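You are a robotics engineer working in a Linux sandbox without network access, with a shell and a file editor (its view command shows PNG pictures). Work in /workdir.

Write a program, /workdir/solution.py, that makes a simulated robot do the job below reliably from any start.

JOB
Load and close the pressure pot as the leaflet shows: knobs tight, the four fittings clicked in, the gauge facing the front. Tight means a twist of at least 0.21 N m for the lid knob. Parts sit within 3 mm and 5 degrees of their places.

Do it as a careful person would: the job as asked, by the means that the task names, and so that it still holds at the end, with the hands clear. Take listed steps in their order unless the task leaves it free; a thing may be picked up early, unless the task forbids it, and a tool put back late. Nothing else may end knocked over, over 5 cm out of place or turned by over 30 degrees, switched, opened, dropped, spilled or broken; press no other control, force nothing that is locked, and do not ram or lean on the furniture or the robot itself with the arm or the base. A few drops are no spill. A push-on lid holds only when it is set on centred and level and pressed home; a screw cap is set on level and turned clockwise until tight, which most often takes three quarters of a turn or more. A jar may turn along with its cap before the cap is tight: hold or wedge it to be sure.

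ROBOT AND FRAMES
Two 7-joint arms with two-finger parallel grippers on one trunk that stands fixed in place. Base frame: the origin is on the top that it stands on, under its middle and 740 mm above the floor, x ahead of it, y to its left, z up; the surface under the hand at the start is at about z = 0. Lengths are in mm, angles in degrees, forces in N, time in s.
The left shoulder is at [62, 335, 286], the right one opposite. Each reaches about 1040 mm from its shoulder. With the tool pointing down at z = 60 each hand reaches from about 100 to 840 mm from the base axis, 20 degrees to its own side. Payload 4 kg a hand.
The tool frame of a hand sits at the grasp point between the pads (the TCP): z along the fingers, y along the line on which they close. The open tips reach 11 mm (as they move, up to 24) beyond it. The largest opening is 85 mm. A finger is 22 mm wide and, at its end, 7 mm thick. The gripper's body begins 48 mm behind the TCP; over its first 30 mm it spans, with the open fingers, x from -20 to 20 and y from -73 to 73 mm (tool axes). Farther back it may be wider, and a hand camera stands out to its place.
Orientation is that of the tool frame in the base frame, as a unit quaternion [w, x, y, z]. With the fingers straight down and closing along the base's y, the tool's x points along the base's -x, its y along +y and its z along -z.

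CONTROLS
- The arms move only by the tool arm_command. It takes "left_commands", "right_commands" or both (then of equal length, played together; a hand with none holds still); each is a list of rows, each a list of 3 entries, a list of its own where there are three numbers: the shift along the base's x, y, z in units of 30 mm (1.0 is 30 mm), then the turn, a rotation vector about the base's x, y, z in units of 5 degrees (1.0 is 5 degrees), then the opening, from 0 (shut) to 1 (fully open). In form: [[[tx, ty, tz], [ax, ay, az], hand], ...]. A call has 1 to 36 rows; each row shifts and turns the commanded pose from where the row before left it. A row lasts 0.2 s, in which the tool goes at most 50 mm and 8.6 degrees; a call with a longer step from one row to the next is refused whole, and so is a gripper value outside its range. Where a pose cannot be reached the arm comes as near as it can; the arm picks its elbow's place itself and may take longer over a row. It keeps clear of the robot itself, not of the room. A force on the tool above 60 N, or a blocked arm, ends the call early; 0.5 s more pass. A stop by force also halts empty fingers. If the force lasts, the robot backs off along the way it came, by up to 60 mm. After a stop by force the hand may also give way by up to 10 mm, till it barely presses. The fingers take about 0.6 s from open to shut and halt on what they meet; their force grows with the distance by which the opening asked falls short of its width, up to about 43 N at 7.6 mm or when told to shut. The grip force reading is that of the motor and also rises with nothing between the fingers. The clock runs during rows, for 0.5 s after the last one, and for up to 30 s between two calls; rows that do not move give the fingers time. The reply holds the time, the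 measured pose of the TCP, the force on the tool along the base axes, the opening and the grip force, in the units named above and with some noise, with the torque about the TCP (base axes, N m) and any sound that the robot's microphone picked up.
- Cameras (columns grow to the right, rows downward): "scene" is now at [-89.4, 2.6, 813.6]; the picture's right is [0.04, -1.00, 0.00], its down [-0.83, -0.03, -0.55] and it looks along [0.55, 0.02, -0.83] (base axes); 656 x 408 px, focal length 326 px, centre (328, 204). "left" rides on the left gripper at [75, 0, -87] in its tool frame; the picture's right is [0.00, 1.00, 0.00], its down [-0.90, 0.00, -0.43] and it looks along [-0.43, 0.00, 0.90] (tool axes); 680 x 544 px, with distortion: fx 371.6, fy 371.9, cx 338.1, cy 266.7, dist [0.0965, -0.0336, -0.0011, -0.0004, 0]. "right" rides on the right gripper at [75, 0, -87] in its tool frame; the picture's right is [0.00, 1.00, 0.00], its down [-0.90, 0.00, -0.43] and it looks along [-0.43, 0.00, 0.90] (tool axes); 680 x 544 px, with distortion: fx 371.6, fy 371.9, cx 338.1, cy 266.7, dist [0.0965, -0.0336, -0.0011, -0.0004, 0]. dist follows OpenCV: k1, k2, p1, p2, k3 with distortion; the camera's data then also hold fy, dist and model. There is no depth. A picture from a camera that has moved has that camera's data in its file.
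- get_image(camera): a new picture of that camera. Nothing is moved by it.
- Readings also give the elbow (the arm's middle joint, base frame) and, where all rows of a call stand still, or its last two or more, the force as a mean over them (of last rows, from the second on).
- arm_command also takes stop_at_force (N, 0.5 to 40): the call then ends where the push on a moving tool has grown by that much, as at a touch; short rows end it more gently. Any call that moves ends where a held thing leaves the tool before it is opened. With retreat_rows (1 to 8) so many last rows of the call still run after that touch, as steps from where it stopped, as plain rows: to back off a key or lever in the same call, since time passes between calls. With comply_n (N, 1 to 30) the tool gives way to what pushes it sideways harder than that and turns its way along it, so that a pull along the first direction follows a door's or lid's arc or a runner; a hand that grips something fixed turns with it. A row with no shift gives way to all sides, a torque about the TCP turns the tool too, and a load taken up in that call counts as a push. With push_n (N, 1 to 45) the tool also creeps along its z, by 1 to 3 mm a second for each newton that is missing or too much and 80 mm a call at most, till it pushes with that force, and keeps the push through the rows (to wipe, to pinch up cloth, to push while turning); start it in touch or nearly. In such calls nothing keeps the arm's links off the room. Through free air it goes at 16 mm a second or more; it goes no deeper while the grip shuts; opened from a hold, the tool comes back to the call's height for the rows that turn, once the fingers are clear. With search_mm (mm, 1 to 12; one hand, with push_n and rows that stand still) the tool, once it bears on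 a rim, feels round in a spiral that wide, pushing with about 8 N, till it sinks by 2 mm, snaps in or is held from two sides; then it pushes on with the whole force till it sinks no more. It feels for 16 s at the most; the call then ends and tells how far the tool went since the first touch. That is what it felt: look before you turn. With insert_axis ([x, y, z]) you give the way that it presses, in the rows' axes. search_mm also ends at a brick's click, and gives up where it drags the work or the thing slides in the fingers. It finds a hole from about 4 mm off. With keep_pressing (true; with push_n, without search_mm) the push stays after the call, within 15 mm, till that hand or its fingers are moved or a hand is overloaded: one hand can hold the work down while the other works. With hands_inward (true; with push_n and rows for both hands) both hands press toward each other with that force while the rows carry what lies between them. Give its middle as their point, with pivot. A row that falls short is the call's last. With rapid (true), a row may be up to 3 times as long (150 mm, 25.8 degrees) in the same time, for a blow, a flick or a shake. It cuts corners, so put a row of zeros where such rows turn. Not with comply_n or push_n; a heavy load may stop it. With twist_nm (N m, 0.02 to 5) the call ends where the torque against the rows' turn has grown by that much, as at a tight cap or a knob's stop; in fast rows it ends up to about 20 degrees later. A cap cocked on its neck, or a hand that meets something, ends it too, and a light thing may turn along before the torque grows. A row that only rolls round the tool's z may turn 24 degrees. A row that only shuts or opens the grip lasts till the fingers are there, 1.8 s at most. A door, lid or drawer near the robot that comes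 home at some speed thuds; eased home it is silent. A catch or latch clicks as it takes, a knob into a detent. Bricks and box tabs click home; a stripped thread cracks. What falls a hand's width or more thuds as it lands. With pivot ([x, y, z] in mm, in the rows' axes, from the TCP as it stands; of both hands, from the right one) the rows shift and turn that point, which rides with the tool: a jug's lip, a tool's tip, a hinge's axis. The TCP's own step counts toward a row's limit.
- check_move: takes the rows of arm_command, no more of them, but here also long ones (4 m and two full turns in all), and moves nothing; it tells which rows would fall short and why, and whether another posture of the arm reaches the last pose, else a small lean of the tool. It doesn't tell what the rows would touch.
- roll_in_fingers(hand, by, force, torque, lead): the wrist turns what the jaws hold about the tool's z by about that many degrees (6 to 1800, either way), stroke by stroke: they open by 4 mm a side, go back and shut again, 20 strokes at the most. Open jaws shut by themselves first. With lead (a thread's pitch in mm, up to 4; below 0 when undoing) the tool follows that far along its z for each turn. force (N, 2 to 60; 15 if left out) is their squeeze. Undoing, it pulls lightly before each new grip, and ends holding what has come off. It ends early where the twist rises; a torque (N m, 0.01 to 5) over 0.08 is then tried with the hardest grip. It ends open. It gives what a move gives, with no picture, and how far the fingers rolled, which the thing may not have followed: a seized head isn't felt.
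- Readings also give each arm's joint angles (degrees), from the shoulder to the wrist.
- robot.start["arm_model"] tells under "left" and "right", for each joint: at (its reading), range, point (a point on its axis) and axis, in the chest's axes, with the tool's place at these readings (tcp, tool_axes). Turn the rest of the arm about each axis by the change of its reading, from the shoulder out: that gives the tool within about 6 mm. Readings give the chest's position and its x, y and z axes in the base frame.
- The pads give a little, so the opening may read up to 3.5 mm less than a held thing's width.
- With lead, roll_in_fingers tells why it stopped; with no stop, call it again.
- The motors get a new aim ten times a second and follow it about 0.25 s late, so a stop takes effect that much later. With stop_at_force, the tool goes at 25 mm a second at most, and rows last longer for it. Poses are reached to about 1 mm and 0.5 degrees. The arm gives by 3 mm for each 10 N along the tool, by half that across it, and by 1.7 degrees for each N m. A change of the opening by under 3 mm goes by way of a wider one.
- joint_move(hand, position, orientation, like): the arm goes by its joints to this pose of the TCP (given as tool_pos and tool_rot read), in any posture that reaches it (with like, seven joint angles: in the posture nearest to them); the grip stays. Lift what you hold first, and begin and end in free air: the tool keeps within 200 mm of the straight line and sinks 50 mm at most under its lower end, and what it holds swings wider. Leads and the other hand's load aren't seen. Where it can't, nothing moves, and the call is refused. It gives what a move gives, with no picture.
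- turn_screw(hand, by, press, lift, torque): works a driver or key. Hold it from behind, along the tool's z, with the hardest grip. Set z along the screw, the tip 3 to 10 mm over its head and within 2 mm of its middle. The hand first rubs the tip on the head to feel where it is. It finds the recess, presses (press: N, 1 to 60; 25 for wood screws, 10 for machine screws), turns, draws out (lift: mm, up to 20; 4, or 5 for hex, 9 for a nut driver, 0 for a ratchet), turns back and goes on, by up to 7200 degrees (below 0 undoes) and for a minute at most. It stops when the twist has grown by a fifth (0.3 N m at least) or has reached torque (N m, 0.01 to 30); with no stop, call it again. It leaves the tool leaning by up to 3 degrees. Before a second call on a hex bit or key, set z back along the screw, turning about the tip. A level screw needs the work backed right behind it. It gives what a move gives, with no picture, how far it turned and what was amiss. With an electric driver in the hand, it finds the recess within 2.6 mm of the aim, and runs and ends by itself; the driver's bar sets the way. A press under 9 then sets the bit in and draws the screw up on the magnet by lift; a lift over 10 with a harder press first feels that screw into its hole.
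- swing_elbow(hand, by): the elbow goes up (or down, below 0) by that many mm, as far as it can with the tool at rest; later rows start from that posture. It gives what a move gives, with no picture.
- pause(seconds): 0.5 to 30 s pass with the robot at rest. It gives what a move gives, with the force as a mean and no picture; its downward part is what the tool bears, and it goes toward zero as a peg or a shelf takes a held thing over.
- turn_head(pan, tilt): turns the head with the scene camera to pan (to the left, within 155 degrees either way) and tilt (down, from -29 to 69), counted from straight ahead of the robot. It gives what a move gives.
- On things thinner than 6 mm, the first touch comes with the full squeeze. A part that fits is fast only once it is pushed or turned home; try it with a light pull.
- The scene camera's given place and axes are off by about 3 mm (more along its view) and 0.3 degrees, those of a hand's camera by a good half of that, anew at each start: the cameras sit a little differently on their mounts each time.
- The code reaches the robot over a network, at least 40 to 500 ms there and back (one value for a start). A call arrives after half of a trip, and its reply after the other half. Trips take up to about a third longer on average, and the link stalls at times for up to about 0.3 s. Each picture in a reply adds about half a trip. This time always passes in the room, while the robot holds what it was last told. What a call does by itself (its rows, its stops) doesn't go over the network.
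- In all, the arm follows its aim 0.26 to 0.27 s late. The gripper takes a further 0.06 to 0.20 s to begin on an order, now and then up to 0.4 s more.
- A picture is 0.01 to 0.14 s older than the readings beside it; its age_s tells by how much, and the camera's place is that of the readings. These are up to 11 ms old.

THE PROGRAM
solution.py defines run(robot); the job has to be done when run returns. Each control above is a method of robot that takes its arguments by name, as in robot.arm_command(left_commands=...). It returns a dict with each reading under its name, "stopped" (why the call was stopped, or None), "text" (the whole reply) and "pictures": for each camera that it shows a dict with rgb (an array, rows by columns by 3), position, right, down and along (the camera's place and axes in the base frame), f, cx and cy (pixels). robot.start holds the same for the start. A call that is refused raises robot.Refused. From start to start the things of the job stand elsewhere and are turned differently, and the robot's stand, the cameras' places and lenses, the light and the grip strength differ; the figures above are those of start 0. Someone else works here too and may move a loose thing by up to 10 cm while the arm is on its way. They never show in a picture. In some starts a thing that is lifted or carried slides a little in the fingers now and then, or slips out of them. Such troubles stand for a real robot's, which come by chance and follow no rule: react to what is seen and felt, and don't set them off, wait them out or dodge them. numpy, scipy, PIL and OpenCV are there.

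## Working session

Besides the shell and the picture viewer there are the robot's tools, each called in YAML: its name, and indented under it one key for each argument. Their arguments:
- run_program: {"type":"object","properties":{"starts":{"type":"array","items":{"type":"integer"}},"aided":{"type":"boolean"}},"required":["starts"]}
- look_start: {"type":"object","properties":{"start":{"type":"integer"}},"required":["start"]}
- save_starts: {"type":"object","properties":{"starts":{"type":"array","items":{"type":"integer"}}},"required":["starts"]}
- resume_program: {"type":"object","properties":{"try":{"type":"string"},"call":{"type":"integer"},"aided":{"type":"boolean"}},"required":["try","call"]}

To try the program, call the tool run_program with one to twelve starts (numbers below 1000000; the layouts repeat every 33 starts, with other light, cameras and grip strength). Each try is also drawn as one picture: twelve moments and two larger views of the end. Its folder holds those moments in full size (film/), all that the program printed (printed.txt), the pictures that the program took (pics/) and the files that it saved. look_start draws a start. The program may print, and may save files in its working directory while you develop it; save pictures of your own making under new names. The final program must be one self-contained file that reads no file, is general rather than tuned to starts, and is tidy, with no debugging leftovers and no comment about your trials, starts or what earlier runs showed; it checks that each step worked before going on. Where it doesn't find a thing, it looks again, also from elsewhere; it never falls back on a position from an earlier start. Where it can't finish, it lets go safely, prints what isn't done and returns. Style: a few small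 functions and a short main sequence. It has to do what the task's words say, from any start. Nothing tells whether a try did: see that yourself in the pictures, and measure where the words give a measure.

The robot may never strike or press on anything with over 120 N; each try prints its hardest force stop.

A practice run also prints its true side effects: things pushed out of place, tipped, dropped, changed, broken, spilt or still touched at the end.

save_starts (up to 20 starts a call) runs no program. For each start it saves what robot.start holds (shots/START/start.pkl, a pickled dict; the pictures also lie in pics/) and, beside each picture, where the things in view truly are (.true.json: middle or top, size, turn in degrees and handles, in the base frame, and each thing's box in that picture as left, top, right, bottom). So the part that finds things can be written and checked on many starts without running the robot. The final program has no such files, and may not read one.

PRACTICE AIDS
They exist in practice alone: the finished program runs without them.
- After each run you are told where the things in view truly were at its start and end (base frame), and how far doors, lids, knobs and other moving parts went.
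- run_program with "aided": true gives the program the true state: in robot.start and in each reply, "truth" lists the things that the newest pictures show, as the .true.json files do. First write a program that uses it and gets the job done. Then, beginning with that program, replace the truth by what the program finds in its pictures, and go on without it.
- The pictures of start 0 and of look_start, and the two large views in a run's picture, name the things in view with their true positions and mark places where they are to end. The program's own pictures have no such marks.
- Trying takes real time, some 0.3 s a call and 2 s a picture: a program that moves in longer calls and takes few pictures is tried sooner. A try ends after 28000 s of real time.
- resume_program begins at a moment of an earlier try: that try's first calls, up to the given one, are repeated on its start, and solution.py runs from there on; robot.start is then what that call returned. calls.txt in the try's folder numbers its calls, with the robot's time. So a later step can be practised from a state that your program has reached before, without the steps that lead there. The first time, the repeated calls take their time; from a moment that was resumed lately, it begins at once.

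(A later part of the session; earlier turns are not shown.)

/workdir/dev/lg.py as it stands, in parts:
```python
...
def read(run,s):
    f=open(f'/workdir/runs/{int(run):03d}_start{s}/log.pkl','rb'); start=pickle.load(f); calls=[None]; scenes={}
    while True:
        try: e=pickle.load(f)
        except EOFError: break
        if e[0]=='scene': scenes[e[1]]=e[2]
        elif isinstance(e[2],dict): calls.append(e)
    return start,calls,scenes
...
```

```bash
cd /workdir; sed -n '/===== knob/,$p' runs/021_start39/trace.txt | cut -c1-190 | head -60
```

```text
[185 t520] ===== knob
[196 t550] located knob@[323 -99  12] t0/0 err[ 0.1  0.6 -0.5] y-0 [0.73 1.9 0.87]
[196 t550] plan left c2.0 w31.5 lean 20/20  [342. -30. 148.]
[213 t588] INJECT drop knob [338. -29. 245.]
[216 t593] FAILED in transfer : the knob slipped out of the fingers
[224 t613] located knob@[290  45  12] t0/0 err[ 0.3 -0.  -0.5] y1 [0.73 2.0 0.83]
[224 t613] plan left c1.7 w31.5 lean 0/0  [342. -30. 148.]
[241 t657] held w 31.5 knob@[341 -30 223] t0/0 err[-0.8 -0.4 63.7] y8
[242 t660]    {'stop_at_force': 5} [343.  -29.9 200.7] f [-0.6 -0.6  0.7] ['stopped in row 10 (left hand): touch']
[243 t677]    {'push_n': 18} [342.4 -31.3 200.6] f [ 1.2 -0.5  6.7] ['the left tool went since the first touch: [-0.8, -0.9, 0.0]']
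[249 t686]    {'stop_at_force': 5} [343.9 -30.1 200.6] f [0.1 0.1 0.5] ['stopped in row 4 (left hand): touch']
[250 t703]    {'push_n': 18} [343.1 -31.  200.7] f [ 1.8 -1.3  6.8] ['the left tool went since the first touch: [-0.8, -0.7, 0.0]']
[253 t708]    {'stop_at_force': 5} [339.6 -30.4 200.6] f [-0.6 -0.8  0.5] ['stopped in row 4 (left hand): touch']
[254 t725]    {'push_n': 18} [338.1 -30.9 200.4] f [ 0.5 -1.4  5.3] ['the left tool went since the first touch: [-1.5, -0.4, 0.0]']
[259 t733]    {'stop_at_force': 5} [341.6 -28.6 200.6] f [-0.4  0.6  0.1] ['stopped in row 4 (left hand): touch']
[260 t750]    {'push_n': 18} [340.8 -29.6 200.5] f [ 1.6 -1.7  8.2] ['the left tool went since the first touch: [-0.9, -0.8, 0.0]']
[263 t755]    {'stop_at_force': 5} [342.3 -31.4 200.8] f [-0.2  0.   0.3] ['stopped in row 4 (left hand): touch']
[264 t772]    {'push_n': 18} [341.3 -32.5 200.3] f [ 0.9 -1.2  7.5] ['the left tool went since the first touch: [-1.3, -0.7, 0.0]']
[267 t777]    {'stop_at_force': 5} [347.6 -31.6 200.6] f [0.  0.4 0. ] ['stopped in row 4 (left hand): touch']
[268 t794]    {'push_n': 18} [347.  -32.6 200.6] f [1.1 0.2 6.6] ['the left tool went since the first touch: [-1.0, -0.5, 0.0]']
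[274 t803]    {'stop_at_force': 5} [337.1 -30.5 200.4] f [-0.9  0.1 -0.2] ['stopped in row 4 (left hand): touch']
[275 t821]    {'push_n': 18} [335.5 -30.6 200.6] f [ 0.6 -1.3  6.7] ['the left tool went since the first touch: [-1.6, -0.2, 0.0]']
[280 t829]    {'stop_at_force': 5} [350.5 -30.7 200.6] f [ 0.3 -0.5  0.3] ['stopped in row 5 (left hand): touch']
[281 t846]    {'push_n': 18} [349.1 -31.2 200.3] f [1.7 0.  7.8] ['the left tool went since the first touch: [-1.1, -0.3, 0.0]']
[287 t855]    {'stop_at_force': 5} [334.2 -30.6 200.6] f [-0.3  0.   0.8] ['stopped in row 4 (left hand): touch']
[288 t872]    {'push_n': 18} [333.3 -31.1 200.5] f [ 0.7 -0.7  7.9] ['the left tool went since the first touch: [-1.0, -0.6, 0.0]']
[289 t874] FAILED in seat : the knob does not go into its place
[289 t874] SET DOWN
[296 t898] FAILED in transfer : the knob does not go into its place
[304 t916] located knob@[241 -16  12] t0/0 err[-0.  -0.2 -0.5] y1 [0.57 2.0 0.78]
[304 t916] plan left c1.0 w31.5 lean 0/0  [342. -30. 148.]
[321 t969] held w 31.7 knob@[342 -30 222] t0/0 err[-0.3  0.2 62.7] y16
[322 t972]    {'stop_at_force': 5} [342.  -30.7 201.4] f [-0.1  1.1  0.2] ['stopped in row 11 (left hand): touch']
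[323 t990]    {'push_n': 18} [340.7 -31.4 201.4] f [-0.4  0.   7. ] ['the left tool went since the first touch: [-1.4, -0.7, 0.0]']
[329 t998]    {'stop_at_force': 5} [344.2 -29.9 201.2] f [-0.4  0.1 -0.2] ['stopped in row 4 (left hand): touch']
[330 t1016]    {'push_n': 18} [342.9 -30.5 201.2] f [ 1.4 -2.2  8.6] ['the left tool went since the first touch: [-1.5, -0.6, 0.0]']
[334 t1022]    {'stop_at_force': 5} [339.8 -29.9 201.2] f [0.  1.1 1. ] ['stopped in row 4 (left hand): touch']
[335 t1039]    {'push_n': 18} [339.  -30.7 201.2] f [ 0.8 -1.1  8.2] ['the left tool went since the first touch: [-0.8, -0.7, 0.0]']
[341 t1048]    {'stop_at_force': 5} [342.1 -29.  201.2] f [ 0.  -0.1  0.9] ['stopped in row 4 (left hand): touch']
[342 t1066]    {'push_n': 18} [340.7 -29.4 201.1] f [ 0.3 -1.2  5.5] ['the left tool went since the first touch: [-1.5, -0.6, 0.0]']
[348 t1074]    {'stop_at_force': 5} [341.8 -31.8 201.2] f [-0.4  0.6  0.6] ['stopped in row 4 (left hand): touch']
[349 t1092]    {'push_n': 18} [340.5 -32.4 201.1] f [ 1.3 -0.2  7.1] ['the left tool went since the first touch: [-1.5, -0.6, 0.0]']
[355 t1101]    {'stop_at_force': 5} [347.2 -29.6 201.1] f [-0.5  0.4  1. ] ['stopped in row 4 (left hand): touch']
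[356 t1118]    {'push_n': 18} [346.7 -30.2 201.3] f [ 0.7 -0.9  7.6] ['the left tool went since the first touch: [-0.9, -0.5, 0.0]']
[362 t1127]    {'stop_at_force': 5} [337.5 -30.4 201.1] f [-0.2  0.5  1.2] ['stopped in row 4 (left hand): touch']
[363 t1144]    {'push_n': 18} [337.  -30.7 201. ] f [ 0.4 -2.1  7.2] ['the left tool went since the first touch: [-0.7, -0.4, 0.0]']
[369 t1153]    {'stop_at_force': 5} [350.1 -30.5 201.2] f [0.2 0.7 0.9] ['stopped in row 4 (left hand): touch']
[370 t1171]    {'push_n': 18} [349.3 -31.3 201. ] f [ 0.9 -1.8  6.7] ['the left tool went since the first touch: [-1.0, -0.8, 0.0]']
[376 t1180]    {'stop_at_force': 5} [334.1 -30.4 201. ] f [ 0.3 -0.6  1. ] ['stopped in row 4 (left hand): touch']
[377 t1197]    {'push_n': 18} [332.6 -31.  201. ] f [-0.5 -1.3  7.2] ['the left tool went since the first touch: [-1.7, -0.5, 0.0]']
[378 t1199] FAILED in seat : the knob does not go into its place
[378 t1199] SET DOWN
[382 t1220]    {'stop_at_force': 4} [219.5 140.9  30.1] f [-0.1  0.6  0.1] ['stopped in row 20 (left hand): touch']
[385 t1224] FAILED in transfer : the knob does not go into its place
[393 t1250] located knob@[ 282 -320   12] t0/0 err[-0.1  0.2 -0.5] y0 [0.68 2.0 0.91]
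[393 t1250] plan left c1.8 w31.5 lean 10/10  [342. -30. 148.]
[408 t1291] held w 31.8 knob@[342 -30 223] t0/0 err[-0.   0.1 64.3] y23
[409 t1294]    {'stop_at_force': 5} [339.9 -30.7 203. ] f [-0.1  0.   1.1] ['stopped in row 11 (left hand): touch']
[410 t1311]    {'push_n': 18} [339.3 -31.8 203. ] f [ 0.9 -1.4  7.1] ['the left tool went since the first touch: [-1.1, -0.7, 0.0]']
[416 t1320]    {'stop_at_force': 5} [336.8 -30.2 203. ] f [-0.4 -0.1  0.8] ['stopped in row 4 (left hand): touch']
```

```bash
cd /workdir; grep -v "^\[[0-9]* t[0-9]*\]    " runs/021_start38/trace.txt | cut -c1-170 | head -90
```

```text
[0 t0] overview
[52 t142] stock pot [420. 170.  -0.] 0.0 [array([-1.4, -0.2,  0.4,  0.1,  0.1, -0.2]), array([-0.4, -2.1, -1.1, -0.3,  0.1, -0.2])] n 15 
[52 t142] ===== bottle
[56 t185] located bottle@[556 253  57] t0/0 err[ 0.5 -0.1 -0.5] [0.75 2.0 0.89]
[56 t185] plan left c0.3 w32 lean 0/0  [420. 170.   8.]
[68 t213] INJECT drop bottle [556. 253. 307.]
[71 t218] FAILED in pick : the bottle slipped out of the fingers
[71 t218] FAILED in transfer : the bottle slipped out of the fingers
[85 t258] located bottle@[614 295  28] t90/90 err[-0.7 -0.   0. ] [0.78 3.0 0.71]
[85 t258] plan left c6.8 w32 lean 33/60  [ 440. -240.    0.]
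[98 t292] FAILED in pick : the bottle slipped out of the fingers
[98 t292] FAILED in transfer : the bottle slipped out of the fingers
[122 t365] located bottle@[710 156  28] t90/90 err[ 0.5 -0.4  0. ] [0.70 1.9 0.70]
[122 t365] plan left c7.5 w32 lean 52/60  [ 440. -240.    0.]
[134 t398] FAILED in pick : the bottle slipped out of the fingers
[134 t398] FAILED in transfer : the bottle slipped out of the fingers
[146 t442] located bottle@[676 194  28] t90/91 err[-1.1 -1.   1. ] [0.72 3.0 0.69]
[146 t442] plan left c8.9 w32 lean 52/60  [ 440. -240.    0.]
[158 t470] SET DOWN
[175 t525] EXAMINE bottle@[ 440 -240   57] t0/90 err[193.   57.   28.5] 4 views -> None
[175 t525] FAILED in locate : the bottle is not to be seen
[175 t525] overview
[216 t665] located bottle@[ 247 -297   28] t90/90 err[ 0.1 -0.3 -0. ] [0.65 2.9 0.57]
[216 t665] plan right c4.3 w32 lean 50/40  [420. 170.   8.]
[231 t703] held w 30.4 bottle@[420 169 239] t0/90 err[173.3 465.9 211.1]
[277 t777] FAILED in seat : the bottle does not go into its place
[277 t777] SET DOWN
[285 t797] FAILED in transfer : the bottle does not go into its place
[295 t819] located bottle@[ 462 -249   28] t90/90 err[ 0.1 -0.3 -0. ] [0.91 3.0 0.60]
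[295 t819] plan right c2.7 w32 lean 61/30  [420. 170.   8.]
[309 t850] FAILED in pick : the right arm was held up
[309 t850] SET DOWN
[316 t864] FAILED in transfer : the right arm was held up
[328 t892] located bottle@[ 425 -219   57] t0/0 err[-0.1  0.7 -0.5] [0.70 2.8 0.79]
[328 t892] plan right c0.6 w32 lean 10/10  [420. 170.   8.]
[342 t923] FAILED in pick : the bottle slipped out of the fingers
[342 t923] FAILED in transfer : the bottle slipped out of the fingers
[348 t939] located bottle@[ 432 -220   56] t0/0 err[-0.1  0.2 -0.5] [0.80 2.0 0.84]
[348 t939] plan right c0.6 w32 lean 10/10  [420. 170.   8.]
[363 t977] REFUSED joint_move it found no way there; nothing moved [ 59.  44.  -0.  22.   9. 109. 125.]
[368 t991] held w 31.0 bottle@[418 169 239] t0/0 err[-13.6 389.3 182.3]
[373 t1006] seated [ 0.7 -0.   5.2]
[382 t1029] located bottle@[420 170  65] t0/0 err[ 0.1 -0.3 -0.2] [0.42 2.0 0.77]
[382 t1029] in_place bottle 0.5 True
[382 t1029] ===== strainer
[388 t1056] located strainer@[493 573  48] t0/0 err[-0.4  0.9 -0.5] [0.91 2.0 0.75]
[388 t1056] plan left c0.9 w33 lean 0/0  [420. 170.  38.]
[402 t1094] FAILED in pick : the strainer slipped out of the fingers
[402 t1094] FAILED in transfer : the strainer slipped out of the fingers
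[408 t1111] located strainer@[491 573  48] t0/0 err[ 0.3 -0.  -0.5] [0.91 2.0 0.78]
[408 t1111] plan left c0.9 w33 lean 0/0  [420. 170.  38.]
[423 t1150] INJECT drop strainer [491. 574. 398.]
[426 t1155] FAILED in transfer : the strainer slipped out of the fingers
[430 t1168] located strainer@[491 574  48] t0/0 err[ 0.5 -0.3 -0.5] [0.87 2.0 0.74]
[430 t1168] plan left c0.9 w33 lean 0/0  [420. 170.  38.]
[446 t1212] held w 32.3 strainer@[421 168 219] t0/0 err[ -69.9 -406.   171.1]
[451 t1225] seated [ 0.3 -0.4  0. ]
[458 t1241] located strainer@[420 170  87] t0/0 err[0.2 0.2 0.6] [0.89 2.0 0.77]
[458 t1241] in_place strainer 0.9 True
[458 t1241] ===== seal
[469 t1279] located seal@[228 360  16] t0/0 err[ 0.1 -0.5 -0.5] [0.53 2.0 0.90]
[469 t1279] plan right c2.9 w10.5 lean 0/0  [420. 170. 128.]
[485 t1316] held w 10.8 seal@[421 169 185] t0/0 err[ 192.6 -192.3  169.4]
[489 t1324] seated [-0.4 -0.3  2.8]
[496 t1343] located seal@[420 170 131] t0/0 err[ 0.3 -0.3 -0.7] [0.54 2.0 0.95]
[496 t1343] in_place seal 0.6 True
[496 t1343] ===== lid
[507 t1377] located lid@[ 234 -174   25] t5/5 err[-0.1  0.   0.4] y0 [0.78 2.0 0.81]
[507 t1377] plan left c0.2 w24 lean 5/0  [420. 170. 135.]
[522 t1416] held w 23.9 lid@[404 171 230] t0/5 err[170.  345.1 205.2] y-75
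[527 t1429] seated [0.2 1.4 0.6]
[534 t1446] located lid@[407 171 154] t0/0 err[-0.5  0.1  0. ] y0 [0.79 2.0 0.78]
[534 t1446] in_place lid 1.5 True
[534 t1446] ===== knob
[542 t1467] located knob@[329 116  12] t0/0 err[-0.8  0.1 -0.5] y2 [0.73 1.6 0.75]
[542 t1467] plan right c5.1 w31.5 lean 30/30  [342. 170. 148.]
[561 t1513] held w 31.3 knob@[342 170 224] t0/0 err[ 12.4  54.2 211.6] y0
[566 t1523] seated [-1.1 -0.2  0.6]
[573 t1541] located knob@[343 170 161] t4/0 err[ 0.7 -0.4  1.5] y-1 [0.63 2.0 0.86]
[573 t1541] in_place knob 2.7 True
[573 t1541] ===== knob
[581 t1561] located knob@[265 179  12] t0/0 err[ 0.2 -0.3 -0.5] y0 [0.72 2.0 0.89]
[581 t1561] plan right c1.9 w31.5 lean 20/20  [447. 243. 148.]
[594 t1594] INJECT drop knob [441. 243. 322.]
[597 t1599] FAILED in transfer : the knob slipped out of the fingers
[605 t1623] located knob@[203 171  12] t0/0 err[-0.2  0.1 -0.5] y-0 [0.73 2.0 0.80]
[605 t1623] plan right c1.1 w31.5 lean 10/10  [447. 243. 148.]
[620 t1668] held w 31.8 knob@[449 243 222] t0/0 err[ 2.  -0.1 63.2] y2
[675 t1898] FAILED in seat : the knob does not go into its place
[675 t1898] SET DOWN
```

```bash
cd /workdir; ls runs/021_start38; cat runs/021_start38/printed.txt | tail -20; cat dev/lg.py dev/th.py dev/v.py
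```

```text
calls.txt
film
film.png
log.pkl
pics
printed.txt
solution.py
trace.txt
the bottle slipped out of the fingers; trying again
the bottle is not to be seen; trying again
the bottle does not go into its place; trying again
the right arm was held up; trying again
the bottle slipped out of the fingers; trying again
the strainer slipped out of the fingers; trying again
the strainer slipped out of the fingers; trying again
the knob slipped out of the fingers; trying again
the knob does not go into its place; trying again
the knob does not go into its place; trying again
the knob does not go into its place; trying again
the knob does not go into its place; trying again
the knob does not go into its place; trying again
the knob does not go into its place; trying again
the knob does not go into its place; trying again
the knob does not go into its place; trying again
the knob does not go into its place; trying again
the knob does not go into its place; trying again
the knob slipped out of the fingers; trying again
Stopped: the knob could not be put in. Not done: knob, knob, tightening the knobs, tube, regulator, valve, gauge
import pickle,sys,numpy as np,cv2,glob
np.set_printoptions(suppress=True,linewidth=220,precision=1)
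def read(run,s):
    f=open(f'/workdir/runs/{int(run):03d}_start{s}/log.pkl','rb'); start=pickle.load(f); calls=[None]; scenes={}
    while True:
        try: e=pickle.load(f)
        except EOFError: break
        if e[0]=='scene': scenes[e[1]]=e[2]
        elif isinstance(e[2],dict): calls.append(e)
    return start,calls,scenes
def pic(c):
    (side,p),=c[2]['pictures'].items(); p=dict(p); p['rgb']=cv2.imdecode(p['jpg'],1)[...,::-1].copy(); return side,p
def truth(c):
    t=c[2].get('truth'); return (t['things'] if isinstance(t,dict) else t) or []
if __name__=='__main__':
    st,C,_=read(*sys.argv[1:3])
    for i in range(int(sys.argv[3]),min(len(C)-1,int(sys.argv[4]))+1):
        n,k,r=C[i]; side=k.get('hand') or k.get('camera') or ('left' if 'left_commands' in k else 'right')
        if n=='get_image': print(i,'image',r.get('time'),[(t['name'],t['centre'],t['yaw'],t['tilt']) for t in truth(C[i]) if len(sys.argv)>5 and sys.argv[5] in t['name']]); continue
        rows=k.get(side+'_commands'); d=(np.sum([x[0] for x in rows],0)*30,len(rows),round(rows[-1][2]*85,1)) if rows else 'joint'
        print(i,r['time'],side[0],d,{a:b for a,b in k.items() if a in('stop_at_force','twist_nm','push_n')} or '','p',r[side+'_tool_pos'],'f',r[side+'_wrist_force'],'w',r[side+'_grip_width'],r[side+'_grip_force'],np.round(r[side+'_joint angles']).astype(int) if len(sys.argv)>5 and sys.argv[5]=='j' else '',(r['stopped'] or '')[:50])
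# th.py RUN START from to name : tool and true places of the named things, call by call
import lg,sys,numpy as np
st,C,_=lg.read(*sys.argv[1:3]); last=None
for i in range(int(sys.argv[3]),int(sys.argv[4])+1):
    n,k,r=C[i]; side=k.get('hand') or k.get('camera') or ('left' if 'left_commands' in k else 'right')
    T=[(t['centre'],t['yaw'],t['tilt']) for t in lg.truth(C[i]) if sys.argv[5] in t['name']]
    if n!='get_image':
        p=np.array(r[side+'_tool_pos']); T=sorted(T,key=lambda t:np.linalg.norm(p-t[0]))[:1]
        print(i,r['time'],side[0],p,'w',r[side+'_grip_width'],T if T!=last else '',(r['stopped'] or '')[:40]); last=T
import sys,time,os,types
for f in ('a_geometry','b_shapes','c_vision','d_arm','e_plan','f_job'): exec(compile(open(f'/workdir/src/{f}.py').read(),f'/workdir/src/{f}.py','exec'))
np.set_printoptions(suppress=True,linewidth=200)
import lg,pickle; from mont import mont
cv2.setNumThreads(1)
NAMES={'sealant bottle':'bottle','neck strainer':'strainer','lid seal':'seal','pot lid':'lid','lid knob':'knob','dip tube':'tube','pressure gauge':'gauge','safety valve':'valve','air regulator':'regulator','strainer rack':'block','fittings rack':'rack','tube stand':'stand','leaflet':'leaflet'}
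MID={'bottle':(0,0,56.5),'strainer':(0,0,47.5),'seal':(0,0,3.5),'lid':(-13,0,19),'knob':(0,0,11.5),'tube':(0,0,78),'gauge':(0,0,33.7),'valve':(0,0,24),'regulator':(0,0,26),'block':(0,0,43),'rack':(0,0,12.5),'stand':(0,0,70),'leaflet':(98,0,133),'rest':(0,0,6)}
SYM={'lid':360,'knob':60,'gauge':360,'block':90,'rack':180,'leaflet':360,'rest':180}
PAL=np.array([(0,0,0),(0,0,255),(0,255,0),(255,0,160),(255,0,0),(255,128,0),(255,255,0),(170,130,0),(110,60,20),(40,40,40),(255,255,255),(140,150,160),(150,135,110),(215,200,160)],np.uint8)
def qpose(p,q):
    T=shift(*p); T[:3,:3]=Rotation.from_quat([*q[1:],q[0]]).as_matrix(); return T
def err(t,truth):
    c=[x for x in truth if NAMES.get(x['name'])==t.name]
    if not c: return f'{t.name}@{t.pose[:3,3].round(1)} y{heading(t.pose[:3,0]):.1f}'
    m=apply(t.pose,MID[t.name]); x=min(c,key=lambda x:norm(m-x['centre'])); d=m-x['centre']
    S=SYM.get(t.name); dy=(heading(-t.pose[:3,1])+(90 if t.name=='rack' else 0)-x['yaw']+S/2)%S-S/2 if S else 0
    return f'{"!!" if norm(d)>5 or abs(dy)>10 or abs(t.tilt-x["tilt"])>6 else ""}{t.name} {d[0]:.1f},{d[1]:.1f},{d[2]:.1f}'+(f' y{dy:.0f}' if S else '')+(f' t{t.tilt:.0f}/{x["tilt"]}' if max(t.tilt,x['tilt'])>1 else '')
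def draw(things,v,crop=None,size=300,classes=False):
    im=(PAL[v.open] if classes else v.rgb).copy(); lo=np.zeros(2); z=1
    if crop is not None:
        uv=np.vstack([u for _,u in v.layers(crop)]); c=(uv.min(0)+uv.max(0))/2; r=np.ptp(uv,axis=0).max()/2+12; lo=c-r; z=size/(2*r)
        im=cv2.warpAffine(im,np.array([[z,0,-lo[0]*z],[0,z,-lo[1]*z]]),(size,size),flags=cv2.INTER_NEAREST if classes else cv2.INTER_CUBIC)
    for t in things:
        P=outline(t,v)[0]
        if len(P):
            for u in (v.project(apply(t.pose,P))-lo)*z: cv2.circle(im,tuple(np.round(u*8).astype(int)),5,(255,0,255),-1,cv2.LINE_AA,3)
    return im
def crops(t,V,known,n=7,size=200):
    for v in V: v.discount([k for k in known if k is not t])
    W=sorted(V,key=lambda v:-agreement(t,[v])[1])[:n]
    return [draw([t],v,t,size) for v in W],[draw([],v,t,size,True) for v in W]

class Log:
    def __init__(L,run,s):
        L.start,L.C,L.S=lg.read(run,s); L.robot=types.SimpleNamespace(start=L.start,Refused=KeyError); L.scene=Scene(L.robot)
    def at(L,n):
        "scene as last saved before call n, arms as at call n"
        k=max([k for k in L.S if k<=n],default=None); sc=L.scene=Scene(L.robot)
        if k:
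            d=L.S[k]
            for part in ('fixed','loose','placed'): setattr(sc,part,[Thing(*t) for t in d[part]])
            for a,(m,o) in zip(sc.arms,d['arms']): a.mount,a.opening=m,o
            sc.busy=sc.arms[d['busy']]; sc.wood=d['wood']; sc.table=d.get('table'); tk=sc.cloud(); sc.table=cv2.convexHull(np.float32(tk[tk[:,2]<30,:2])) if sc.table is None else sc.table
        for a in sc.arms: a.reply=L.reply(n)
        return sc
    def reply(L,n):
        while n and L.C[n][0]=='get_image': n-=1
        return L.C[n][2] if n else L.start
    def view(L,n):
        side,p=lg.pic(L.C[n]); a=L.scene.arms[side=='right']; old=a.reply; a.reply=L.reply(n); v=View(p,a); a.reply=old; v.n=n; return v
    def views(L,a,b): return [L.view(n) for n in range(a,min(b+1,len(L.C))) if L.C[n][0]=='get_image']
    def truth(L,a,b=None):
        T={}
        for n in range(a,min((b or a)+1,len(L.C))):
            for t in lg.truth(L.C[n]): T[(t['name'],*np.round(np.array(t['centre'])/8))]=t
        return list(T.values())
```

```bash
cd /workdir/dev; python lg.py 21 38 86 160 | cut -c1-170 | grep -v image; echo; python th.py 21 38 86 176 bottle | cut -c1-160 | grep '\[(' 
```

```text
86 263.2 l (array([0., 0., 0.]), 1, 43.0)  p [536.1, 250.0, 201.3] f [0.0, -1.3, -0.4] w 42.5 0.1  
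87 265.0 l (array([  0. ,   0. , 114.6]), 5, 43.0)  p [538.0, 250.5, 313.8] f [-0.4, -0.3, 1.6] w 42.5 0.0  
88 272.6 l joint  p [678.8, 347.3, 315.3] f [0.6, 0.0, -0.2] w 42.5 0.1  
89 275.1 l (array([ -27.5,    1.7, -205. ]), 8, 43.0)  p [651.9, 348.3, 109.0] f [0.2, 0.0, 0.5] w 42.5 0.1  
91 277.5 l (array([-0.4,  0.6,  1.3]), 3, 43.0)  p [650.8, 348.8, 110.4] f [0.4, 0.2, 0.3] w 42.5 0.1  
92 281.0 l (array([  8.8, -11. , -51.4]), 13, 43.0) {'stop_at_force': 8} p [659.7, 338.2, 59.4] f [0.1, -0.1, -0.8] w 42.5 0.0  
93 282.8 l (array([  2.1,  -3.4, -14.4]), 5, 43.0) {'stop_at_force': 8} p [661.5, 334.5, 45.7] f [0.0, -0.1, 0.4] w 42.5 0.1  
94 284.3 l (array([ 0.2,  0.2, -0.5]), 3, 43.0)  p [661.7, 334.6, 44.9] f [-0.5, -0.6, 0.1] w 42.5 0.2  
95 286.2 l (array([0., 0., 0.]), 1, 0.0)  p [661.7, 334.6, 45.0] f [-0.2, -0.3, 1.0] w 30.2 29.5  
96 288.1 l (array([-2.1,  3.2, 14. ]), 4, 0.0)  p [659.3, 338.1, 59.0] f [-0.1, 0.1, -3.6] w 30.2 30.2  
97 290.7 l (array([-7.8, 10.8, 51.3]), 7, 0.0)  p [651.3, 349.2, 109.9] f [0.0, -0.2, -0.9] w 0.0 21.3  stopped in row 7 (left hand): the held thing left 
98 292.2 l (array([0., 0., 0.]), 1, 50.2)  p [651.2, 349.1, 110.7] f [1.1, 0.1, -0.8] w 50.9 0.1  
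99 295.5 l (array([ 27.8,  -2.1, 204.5]), 8, 50.2)  p [679.8, 347.0, 313.3] f [0.1, -0.7, -0.5] w 50.9 0.0  
100 298.9 l joint  p [633.7, 378.2, 316.7] f [0.0, 0.1, -0.3] w 50.9 0.0  
101 300.7 l (array([ -0.4,   0.2, -95.5]), 5, 50.2)  p [632.9, 377.9, 221.0] f [0.1, 0.5, 0.0] w 50.9 0.1  
103 303.4 l (array([  0. ,   0. , 135.2]), 6, 50.2)  p [633.4, 377.1, 354.8] f [-0.5, 0.1, -0.2] w 50.9 0.2  
104 312.2 l joint  p [633.9, 238.2, 356.8] f [-0.4, -1.1, 0.7] w 50.9 0.0  
105 314.3 l (array([  -0.6,    0.3, -135.6]), 6, 50.2)  p [631.6, 238.7, 219.5] f [0.0, -1.3, -0.9] w 50.9 0.1  
107 316.8 l (array([ 0. ,  0. , 96.7]), 5, 50.2)  p [631.3, 237.5, 317.5] f [-0.1, 0.0, 0.0] w 50.9 0.1  
108 320.5 l joint  p [536.2, 252.9, 316.1] f [0.0, -0.4, -0.1] w 50.9 0.0  
109 322.4 l (array([   0.4,   -0.3, -115.6]), 5, 50.2)  p [536.0, 251.9, 201.6] f [1.2, -0.2, -0.2] w 50.9 0.1  
111 327.1 l (array([  0. ,   0. , 114.3]), 5, 50.2)  p [535.6, 252.0, 315.9] f [1.0, 0.2, -0.3] w 50.9 0.1  
112 330.2 l joint  p [617.9, 168.9, 315.2] f [0.4, -0.3, -0.5] w 50.9 0.1  
113 332.1 l (array([  -0.3,   -0.3, -114.7]), 5, 50.2)  p [618.6, 168.4, 202.3] f [-0.3, 0.8, 0.4] w 50.9 0.0  
115 334.8 l (array([  0. ,   0. , 153.5]), 6, 50.2)  p [618.6, 168.3, 355.2] f [-0.2, 0.3, 0.3] w 50.9 0.0  
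116 347.6 l joint  p [694.3, 273.6, 355.8] f [-0.6, 0.8, 0.0] w 50.9 0.0  
117 349.7 l (array([  35. ,    6.6, -155.3]), 6, 50.2)  p [729.0, 280.8, 200.4] f [0.2, 0.0, 0.4] w 50.9 0.1  
119 352.3 l (array([-34.5,  -6.7, 155.4]), 6, 50.2)  p [694.9, 274.7, 354.4] f [-0.3, -0.3, 0.4] w 50.9 0.0  
120 363.0 l joint  p [665.9, 165.5, 355.5] f [-0.3, 0.1, 0.5] w 50.9 0.0  
121 365.1 l (array([  51. ,  -18.3, -123.5]), 6, 50.2)  p [718.3, 146.8, 231.0] f [0.1, -0.1, 0.2] w 50.9 0.1  
123 371.9 l (array([0., 0., 0.]), 1, 43.0)  p [718.2, 146.7, 230.8] f [-0.5, 0.3, 0.0] w 42.7 0.1  
124 374.0 l (array([-50.7,  18.1, 124.5]), 6, 43.0)  p [667.1, 164.4, 355.6] f [0.2, 0.2, 0.2] w 42.7 0.0  
125 381.4 l joint  p [698.1, 223.2, 367.9] f [-0.2, -1.0, 0.6] w 42.7 0.1  
126 384.3 l (array([  35.4,    6.7, -292.5]), 10, 43.0)  p [733.4, 229.2, 74.8] f [-0.3, -0.5, -0.7] w 42.7 0.0  
128 386.7 l (array([-0. ,  0.9,  0.6]), 3, 43.0)  p [733.0, 230.3, 75.1] f [-0.3, -0.4, 0.6] w 42.7 0.1  
129 389.6 l (array([ 16.2, -22.8, -27.2]), 10, 43.0) {'stop_at_force': 8} p [748.8, 207.1, 47.7] f [-0.3, 0.6, -0.3] w 42.7 0.1  
130 391.4 l (array([ 4.7, -5.7, -7.3]), 5, 43.0) {'stop_at_force': 8} p [753.3, 201.4, 40.4] f [-0.6, 0.3, -1.1] w 42.7 0.1  
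131 393.2 l (array([0., 0., 0.]), 1, 0.0)  p [753.8, 201.8, 40.8] f [0.1, -0.9, 2.7] w 30.4 30.0  
132 395.2 l (array([-4.6,  5.7,  7.1]), 3, 0.0)  p [749.1, 207.1, 49.4] f [-0.7, -1.0, 2.9] w 26.6 30.0  
133 397.0 l (array([-15.7,  23. ,  26. ]), 6, 0.0)  p [736.8, 225.2, 68.9] f [-0.2, 0.7, 0.3] w 0.0 24.1  stopped in row 5 (left hand): the held thing left 
134 398.4 l (array([0., 0., 0.]), 1, 50.4)  p [737.4, 225.8, 71.8] f [-0.3, 0.9, 3.3] w 50.5 0.1  
135 401.6 l (array([-24.4,  -4.9, 257.6]), 9, 50.4)  p [711.6, 219.4, 326.4] f [-0.2, 0.2, -0.6] w 50.5 0.0  
136 407.5 l joint  p [694.0, 230.2, 316.7] f [-0.4, -0.6, -0.5] w 50.5 0.0  
137 409.3 l (array([  0.1,  -0.5, -95.5]), 5, 50.4)  p [693.1, 227.7, 220.9] f [-0.4, -0.1, 0.2] w 50.5 0.0  
139 412.0 l (array([  0. ,   0. , 135.3]), 6, 50.4)  p [693.7, 231.2, 355.7] f [-0.5, -1.2, 0.8] w 50.5 0.2  
140 424.3 l joint  p [631.9, 113.6, 355.5] f [-0.3, 0.8, -0.3] w 50.5 0.0  
141 426.4 l (array([   0.5,   -0.3, -155. ]), 6, 50.4)  p [630.9, 113.9, 200.0] f [-0.5, 0.2, 0.2] w 50.5 0.0  
143 429.0 l (array([  0. ,   0. , 155.8]), 6, 50.4)  p [632.9, 112.2, 357.1] f [-0.8, 0.1, -0.1] w 50.5 0.0  
144 439.8 l joint  p [693.9, 274.3, 355.8] f [-0.3, 0.3, 1.0] w 50.5 0.0  
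145 441.9 l (array([  35.2,    6.4, -155.3]), 6, 50.4)  p [728.5, 278.9, 199.9] f [-0.7, 0.6, 0.2] w 50.5 0.0  
147 446.9 l (array([0., 0., 0.]), 1, 43.0)  p [728.6, 278.9, 200.0] f [-0.2, 0.3, -0.6] w 43.6 0.0  
148 448.7 l (array([-16.5,  -3.1, 115.9]), 5, 43.0)  p [710.4, 276.8, 316.0] f [0.1, 0.5, 0.0] w 43.6 0.1  
149 453.3 l joint  p [695.0, 268.9, 327.6] f [-1.0, 0.1, 0.1] w 43.6 0.1  
150 456.0 l (array([  -0.1,    0.5, -252.2]), 9, 43.0)  p [694.4, 270.0, 74.9] f [-0.3, 0.6, -1.2] w 43.6 0.0  
152 458.6 l (array([1.5, 0.6, 0.5]), 3, 43.0)  p [696.3, 270.6, 76.4] f [-0.8, -0.7, -0.5] w 43.6 0.1  
153 461.5 l (array([ 16.8, -21.5, -28.5]), 10, 43.0) {'stop_at_force': 8} p [713.1, 248.8, 47.3] f [-0.2, -0.5, -0.5] w 43.6 0.1  
154 463.1 l (array([ 4.7, -5.5, -6.9]), 4, 43.0) {'stop_at_force': 8} p [717.5, 244.0, 40.2] f [0.6, -0.6, -0.3] w 43.6 0.0  
155 464.6 l (array([ 0.2, -0.6,  0.2]), 3, 43.0)  p [717.8, 243.3, 40.3] f [0.2, 0.7, -0.1] w 43.6 0.2  
156 466.0 l (array([0., 0., 0.]), 1, 0.0)  p [717.8, 243.3, 40.1] f [0.8, 0.5, -0.3] w 32.1 29.8  
157 467.5 l (array([-4.7,  5.8,  7.8]), 3, 0.0)  p [713.4, 249.4, 48.0] f [-0.5, 0.3, -1.1] w 32.1 29.5  
158 469.5 l (array([-17.5,  21.2,  27.4]), 6, 0.0)  p [696.1, 270.7, 75.3] f [0.7, 0.1, -1.5] w 32.1 29.6  
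159 472.4 l (array([  0. ,   0. , 295.1]), 10, 0.0)  p [694.4, 269.6, 370.4] f [0.1, 0.0, -2.9] w 31.4 29.5  
160 476.2 l joint  p [628.1, -4.5, 409.0] f [0.2, 0.4, -1.7] w 30.6 30.0  

86 263.2 l [536.1 250.  201.3] w 42.5 [([615.0, 295.0, 28.0], -54.0, 90)] 
96 288.1 l [659.3 338.1  59. ] w 30.2 [([613.0, 299.0, 42.0], -54.0, 90)] 
97 290.7 l [651.3 349.2 109.9] w 0.0 [([681.0, 198.0, 28.0], 125.0, 90)] stopped in row 7 (left hand): the held t
98 292.2 l [651.2 349.1 110.7] w 50.9 [([711.0, 156.0, 28.0], -56.0, 90)] 
99 295.5 l [679.8 347.  313.3] w 50.9 [([710.0, 156.0, 28.0], -56.0, 90)] 
131 393.2 l [753.8 201.8  40.8] w 30.4 [([711.0, 156.0, 28.0], -56.0, 90)] 
132 395.2 l [749.1 207.1  49.4] w 26.6 [([711.0, 156.0, 28.0], -57.0, 90)] 
133 397.0 l [736.8 225.2  68.9] w 0.0 [([699.0, 162.0, 28.0], -62.0, 90)] stopped in row 5 (left hand): the held t
134 398.4 l [737.4 225.8  71.8] w 50.5 [([680.0, 197.0, 30.0], -45.0, 98)] 
135 401.6 l [711.6 219.4 326.4] w 50.5 [([677.0, 195.0, 27.0], -51.0, 91)] 
156 466.0 l [717.8 243.3  40.1] w 32.1 [([677.0, 195.0, 27.0], -52.0, 91)] 
157 467.5 l [713.4 249.4  48. ] w 32.1 [([675.0, 199.0, 31.0], -53.0, 87)] 
158 469.5 l [696.1 270.7  75.3] w 32.1 [([670.0, 212.0, 44.0], -52.0, 71)] 
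159 472.4 l [694.4 269.6 370.4] w 31.4 [([726.0, 238.0, 313.0], -39.0, 38)] 
160 476.2 l [628.1  -4.5 409. ] w 30.6 [([620.0, -68.0, 366.0], -128.0, 55)] 
161 478.8 l [ 534.1 -143.7  434.4] w 0.0 [([269.0, -274.0, 40.0], -40.0, 101)] stopped (left hand): the held thing left
162 480.3 l [ 536.5 -141.8  433.7] w 52.2 [([247.0, -297.0, 28.0], -79.0, 90)] 
```

```bash
cd /workdir/dev; grep -v "^\[[0-9]* t[0-9]*\]    " ../runs/021_start44/trace.txt | cut -c1-170 | head -30;  grep -v "^\[[0-9]* t[0-9]*\]    " ../runs/021_start34/trace.txt | cut -c1-170 | head -50
```

```text
[0 t0] overview
[50 t133] stock pot [529.9  20.1   0. ] 90.0 [array([-0.7,  1.1, -0.6,  0. ,  0.1, -0.2]), array([-0.8, -0.9, -0.6,  0.1,  0.1, -0.1])] n 15 
[50 t133] ===== bottle
[54 t171] located bottle@[463 163  56] t0/0 err[ 0.3  0.6 -0.5] [0.78 2.0 0.76]
[54 t171] plan left c0.4 w32 lean 0/0  [530.  20.   8.]
[71 t207] FAILED in transfer : the bottle slipped out of the fingers
[91 t261] EXAMINE bottle@[475 155  28] t90/90 err[-66.   20.9   0. ] 4 views -> None
[91 t261] FAILED in locate : the bottle is not to be seen
[91 t261] overview
[143 t437] EXAMINE bottle@[474 155  28] t90/90 err[-66.8  21.3  -0. ] 4 views -> bottle@[541 132  28] t90/90 err[-0.  -1.6  0. ]
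[159 t482] EXAMINE bottle@[541 132  28] t90/90 err[-0.  -1.6  0. ] 4 views -> bottle@[541 135  28] t90/90 err[0.5 0.9 0. ]
[159 t482] located bottle@[541 135  28] t90/90 err[0.5 0.9 0. ] [0.68 2.3 0.41]
[159 t482] plan left c9.2 w55.692564486394595 lean 20/20 side [ 185. -214.   28.]
[173 t514] SET DOWN
[195 t567] located bottle@[ 238 -233   28] t90/90 err[-0.4  0.5  0. ] [0.81 3.0 0.48]
[195 t567] plan right c3.3 w32 lean 61/30  [530.  20.   8.]
[210 t605] held w 30.5 bottle@[529  17 240] t1/90 err[290.9 250.5 212. ]
[263 t680] FAILED in seat : the bottle does not go into its place
[263 t680] SET DOWN
[270 t695] FAILED in transfer : the bottle does not go into its place
[294 t747] located bottle@[ 145 -300   28] t90/90 err[-0.2  0.9  0. ] [0.65 2.8 0.48]
[294 t747] plan right c4.4 w32 lean 64/30  [530.  20.   8.]
[310 t782] FAILED in transfer : the bottle slipped out of the fingers
[326 t821] EXAMINE bottle@[ 145 -301   28] t90/90 err[-164.2   32.4   -0. ] 4 views -> bottle@[ 308 -332   28] t90/90 err[-0.9  0.7  0. ]
[338 t846] located bottle@[ 308 -333   28] t90/90 err[-0.8  0.2  0. ] [0.81 3.0 0.62]
[338 t846] plan right c3.1 w32 lean 61/30  [530.  20.   8.]
[356 t883] held w 30.4 bottle@[531  20 240] t0/90 err[222.4 353.3 211.6]
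[360 t896] seated [ 0.1 -0.1  1. ]
[369 t914] located bottle@[529  21  65] t0/0 err[ 0.4 -0.6  0.1] [0.50 2.0 0.78]
[369 t914] in_place bottle 1.5 True
[0 t0] overview
[52 t131] stock pot [420.1  70.1   0. ] -0.0 [array([-2.2, -2.1, -0.5, -0.1, -0. , -0.1]), array([ 0.6,  0.4, -1.3, -0.1,  0.4,  0. ])] n 15 
[52 t131] ===== bottle
[56 t173] located bottle@[569 335  57] t0/0 err[-0.3 -0.1 -0.5] [0.77 2.0 0.87]
[56 t173] plan left c0.3 w32 lean 0/0  [420.  70.   8.]
[69 t210] FAILED in pick : the bottle slipped out of the fingers
[69 t210] FAILED in transfer : the bottle slipped out of the fingers
[77 t235] EXAMINE bottle@[569 335  57] t0/90 err[-179.3 -355.    28.5] 4 views -> None
[77 t235] FAILED in locate : the bottle is not to be seen
[77 t235] overview
[114 t346] FAILED in locate : the bottle is not to be seen
[114 t346] overview
[149 t468] FAILED in locate : the bottle is not to be seen
[149 t468] overview
[179 t581] FAILED in locate : the bottle is not to be seen
[179 t581] overview
[210 t688] FAILED in locate : the bottle is not to be seen
[210 t688] overview
[242 t824] FAILED in locate : the bottle is not to be seen
[242 t824] overview
[286 t995] located bottle@[748 690  28] t90/90 err[ 0.4 -0.1  0. ] [0.41 3.0 0.55]
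[286 t995] plan left c2.6 w32 lean 61/30  [420.  70.   8.]
[301 t1042] held w 30.3 bottle@[420  70 238] t0/90 err[-328.  -619.7  209.8]
[304 t1054] seated [-0.3 -0.9 12.7]
[313 t1074] located bottle@[420  71  65] t0/0 err[ 0.   0.4 -0.4] [0.54 2.0 0.81]
[313 t1074] in_place bottle 1.4 True
[313 t1074] ===== strainer
[317 t1088] located strainer@[478 203  48] t0/0 err[ 0.6 -0.2 -0.5] [0.89 2.0 0.72]
[317 t1088] plan left c1.0 w33 lean 0/0  [420.  70.  38.]
[331 t1120] INJECT drop strainer [419.  70. 279.]
[334 t1125] FAILED in transfer : the strainer slipped out of the fingers
[342 t1153] EXAMINE strainer@[478 203  48] t0/0 err[ 58.6 132.8 -38.5] 4 views -> None
[342 t1153] FAILED in locate : the strainer is not to be seen
[342 t1153] overview
[379 t1272] FAILED in locate : the strainer is not to be seen
[379 t1272] overview
[414 t1400] FAILED in locate : the strainer is not to be seen
[414 t1400] overview
[444 t1519] FAILED in locate : the strainer is not to be seen
[444 t1519] overview
[475 t1627] FAILED in locate : the strainer is not to be seen
[475 t1627] overview
[507 t1768] FAILED in locate : the strainer is not to be seen
[507 t1768] overview
[538 t1884] FAILED in locate : the strainer is not to be seen
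[538 t1884] overview
[568 t2019] FAILED in locate : the strainer is not to be seen
[568 t2019] overview
[601 t2142] FAILED in locate : the strainer is not to be seen
[601 t2142] overview
```

```bash
cd /workdir/dev; cat > sl2.py <<'E'
import lg,glob,re,numpy as np,sys
for d in sorted(glob.glob('/workdir/runs/0[12][0-9]_start*')):
    run,s=re.findall(r'(\d+)_start(\d+)',d)[0]
    if int(run)<int(sys.argv[1]): continue
    try: st,C,_=lg.read(run,s)
    except Exception as e: continue
    tr=open(d+'/trace.txt').read(); inj=[int(x) for x in re.findall(r'\[(\d+) t\d+\] INJECT',tr)]
    seen=set()
    for n,name in re.findall(r'\[(\d+) t\d+\] FAILED in \w+ : the (\w+) slipped',tr):
        n=int(n)
        if n in seen or any(0<=n-i<=4 for i in inj): continue
        seen.add(n); nm,k,r=C[n-1]; side=k.get('hand') or ('left' if 'left_commands' in k else 'right')
        g=max(i for i in range(1,n) if C[i][0]=='arm_command' and side+'_commands' in C[i][1] and C[i][1][side+'_commands'][-1][2]==0 and len(C[i][1][side+'_commands'])==1)
        p=np.array(r[side+'_tool_pos']); p0=np.array(C[g][2][side+'_tool_pos'])
        nxt=re.search(r'\[(\d+) t\d+\] located (\S+ ?.*?\]) t(\d+)',tr[tr.index(f'[{n} t'):])
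        print(run,s,name,'at',p.round(),'gripped',p0.round(),'dt',round(r['time']-C[g][2]['time'],1),nm,'->',nxt and (nxt.group(2),nxt.group(3)))
E
python sl2.py 17
```

```text
017 1 bottle at [568. 334. 185.] gripped [569. 335. 120.] dt 2.7 arm_command -> ('bottle@[570 334  56]', '0')
017 1 valve at [396.  37. 262.] gripped [396.  37. 188.] dt 4.8 arm_command -> ('valve@[294 -29   9]', '90')
017 2 lid at [421.  84. 238.] gripped [ 181. -134.   52.] dt 108.9 arm_command -> ('lid@[401  77 169]', '12')
017 3 seal at [421. -88. 165.] gripped [350. 176.  38.] dt 17.9 arm_command -> ('seal@[420 -31 131]', '0')
017 3 seal at [478. -30. 168.] gripped [459.  12. 156.] dt 13.1 arm_command -> ('seal@[420 -30 132]', '0')
017 6 strainer at [420. -29. 226.] gripped [420. -28. 146.] dt 2.8 arm_command -> ('strainer@[421 -31  85]', '2')
018 1 gauge at [428. -50. 136.] gripped [429. -50.  61.] dt 3.9 arm_command -> ('gauge@[ 336 -107   15]', '64')
018 11 lid at [ 780. -220.  145.] gripped [ 779. -221.   56.] dt 3.9 arm_command -> ('lid@[ 797 -212   26]', '5')
018 30 bottle at [446. 154. 413.] gripped [447. 156. 120.] dt 7.8 arm_command -> ('bottle@[448 154  57]', '0')
019 30 tube at [455.  15. 455.] gripped [212.  64. 176.] dt 11.9 joint_move -> ('tube@[382 -40   7]', '87')
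019 9 seal at [326. 181. 316.] gripped [326. 182.  38.] dt 6.3 arm_command -> ('seal@[267 180  15]', '0')
020 25 strainer at [242. 554. 200.] gripped [243. 554. 110.] dt 2.7 arm_command -> ('strainer@[240 551  48]', '0')
020 25 gauge at [379. -14. 337.] gripped [380. -16.  62.] dt 5.6 arm_command -> ('gauge@[430  -2  11]', '90')
021 33 tube at [445. 187. 454.] gripped [450. 198. 176.] dt 7.7 arm_command -> ('tube@[440 293   7]', '87')
021 33 valve at [238. 199.  99.] gripped [238. 199.  28.] dt 4.0 arm_command -> ('valve@[239 217  10]', '90')
021 34 bottle at [569. 335. 253.] gripped [569. 335. 120.] dt 4.1 arm_command -> ('bottle@[748 690  28]', '90')
021 36 gauge at [460. -29. 222.] gripped [460. -30. 203.] dt 2.2 arm_command -> ('gauge@[708 122  11]', '88')
021 38 bottle at [651. 349. 110.] gripped [662. 335.  45.] dt 4.5 arm_command -> ('bottle@[710 156  28]', '90')
021 38 bottle at [737. 225.  69.] gripped [754. 202.  41.] dt 3.8 arm_command -> ('bottle@[676 194  28]', '90')
021 38 bottle at [ 426. -216.  196.] gripped [ 425. -217.  122.] dt 2.4 arm_command -> ('bottle@[ 432 -220   56]', '0')
021 38 strainer at [493. 572. 199.] gripped [493. 573. 107.] dt 3.3 arm_command -> ('strainer@[491 573  48]', '0')
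021 38 knob at [497.   4. 342.] gripped [ 404. -238.   32.] dt 8.9 joint_move -> None
021 39 knob at [503. 187.  95.] gripped [502. 188.  26.] dt 3.8 arm_command -> ('knob@[ 286 -314   12]', '0')
021 44 bottle at [489. 127. 418.] gripped [464. 162. 121.] dt 9.0 joint_move -> ('bottle@[541 135  28]', '90')
021 44 bottle at [ 290. -328.  367.] gripped [ 192. -348.   36.] dt 5.8 arm_command -> ('bottle@[ 308 -333   28]', '90')
```

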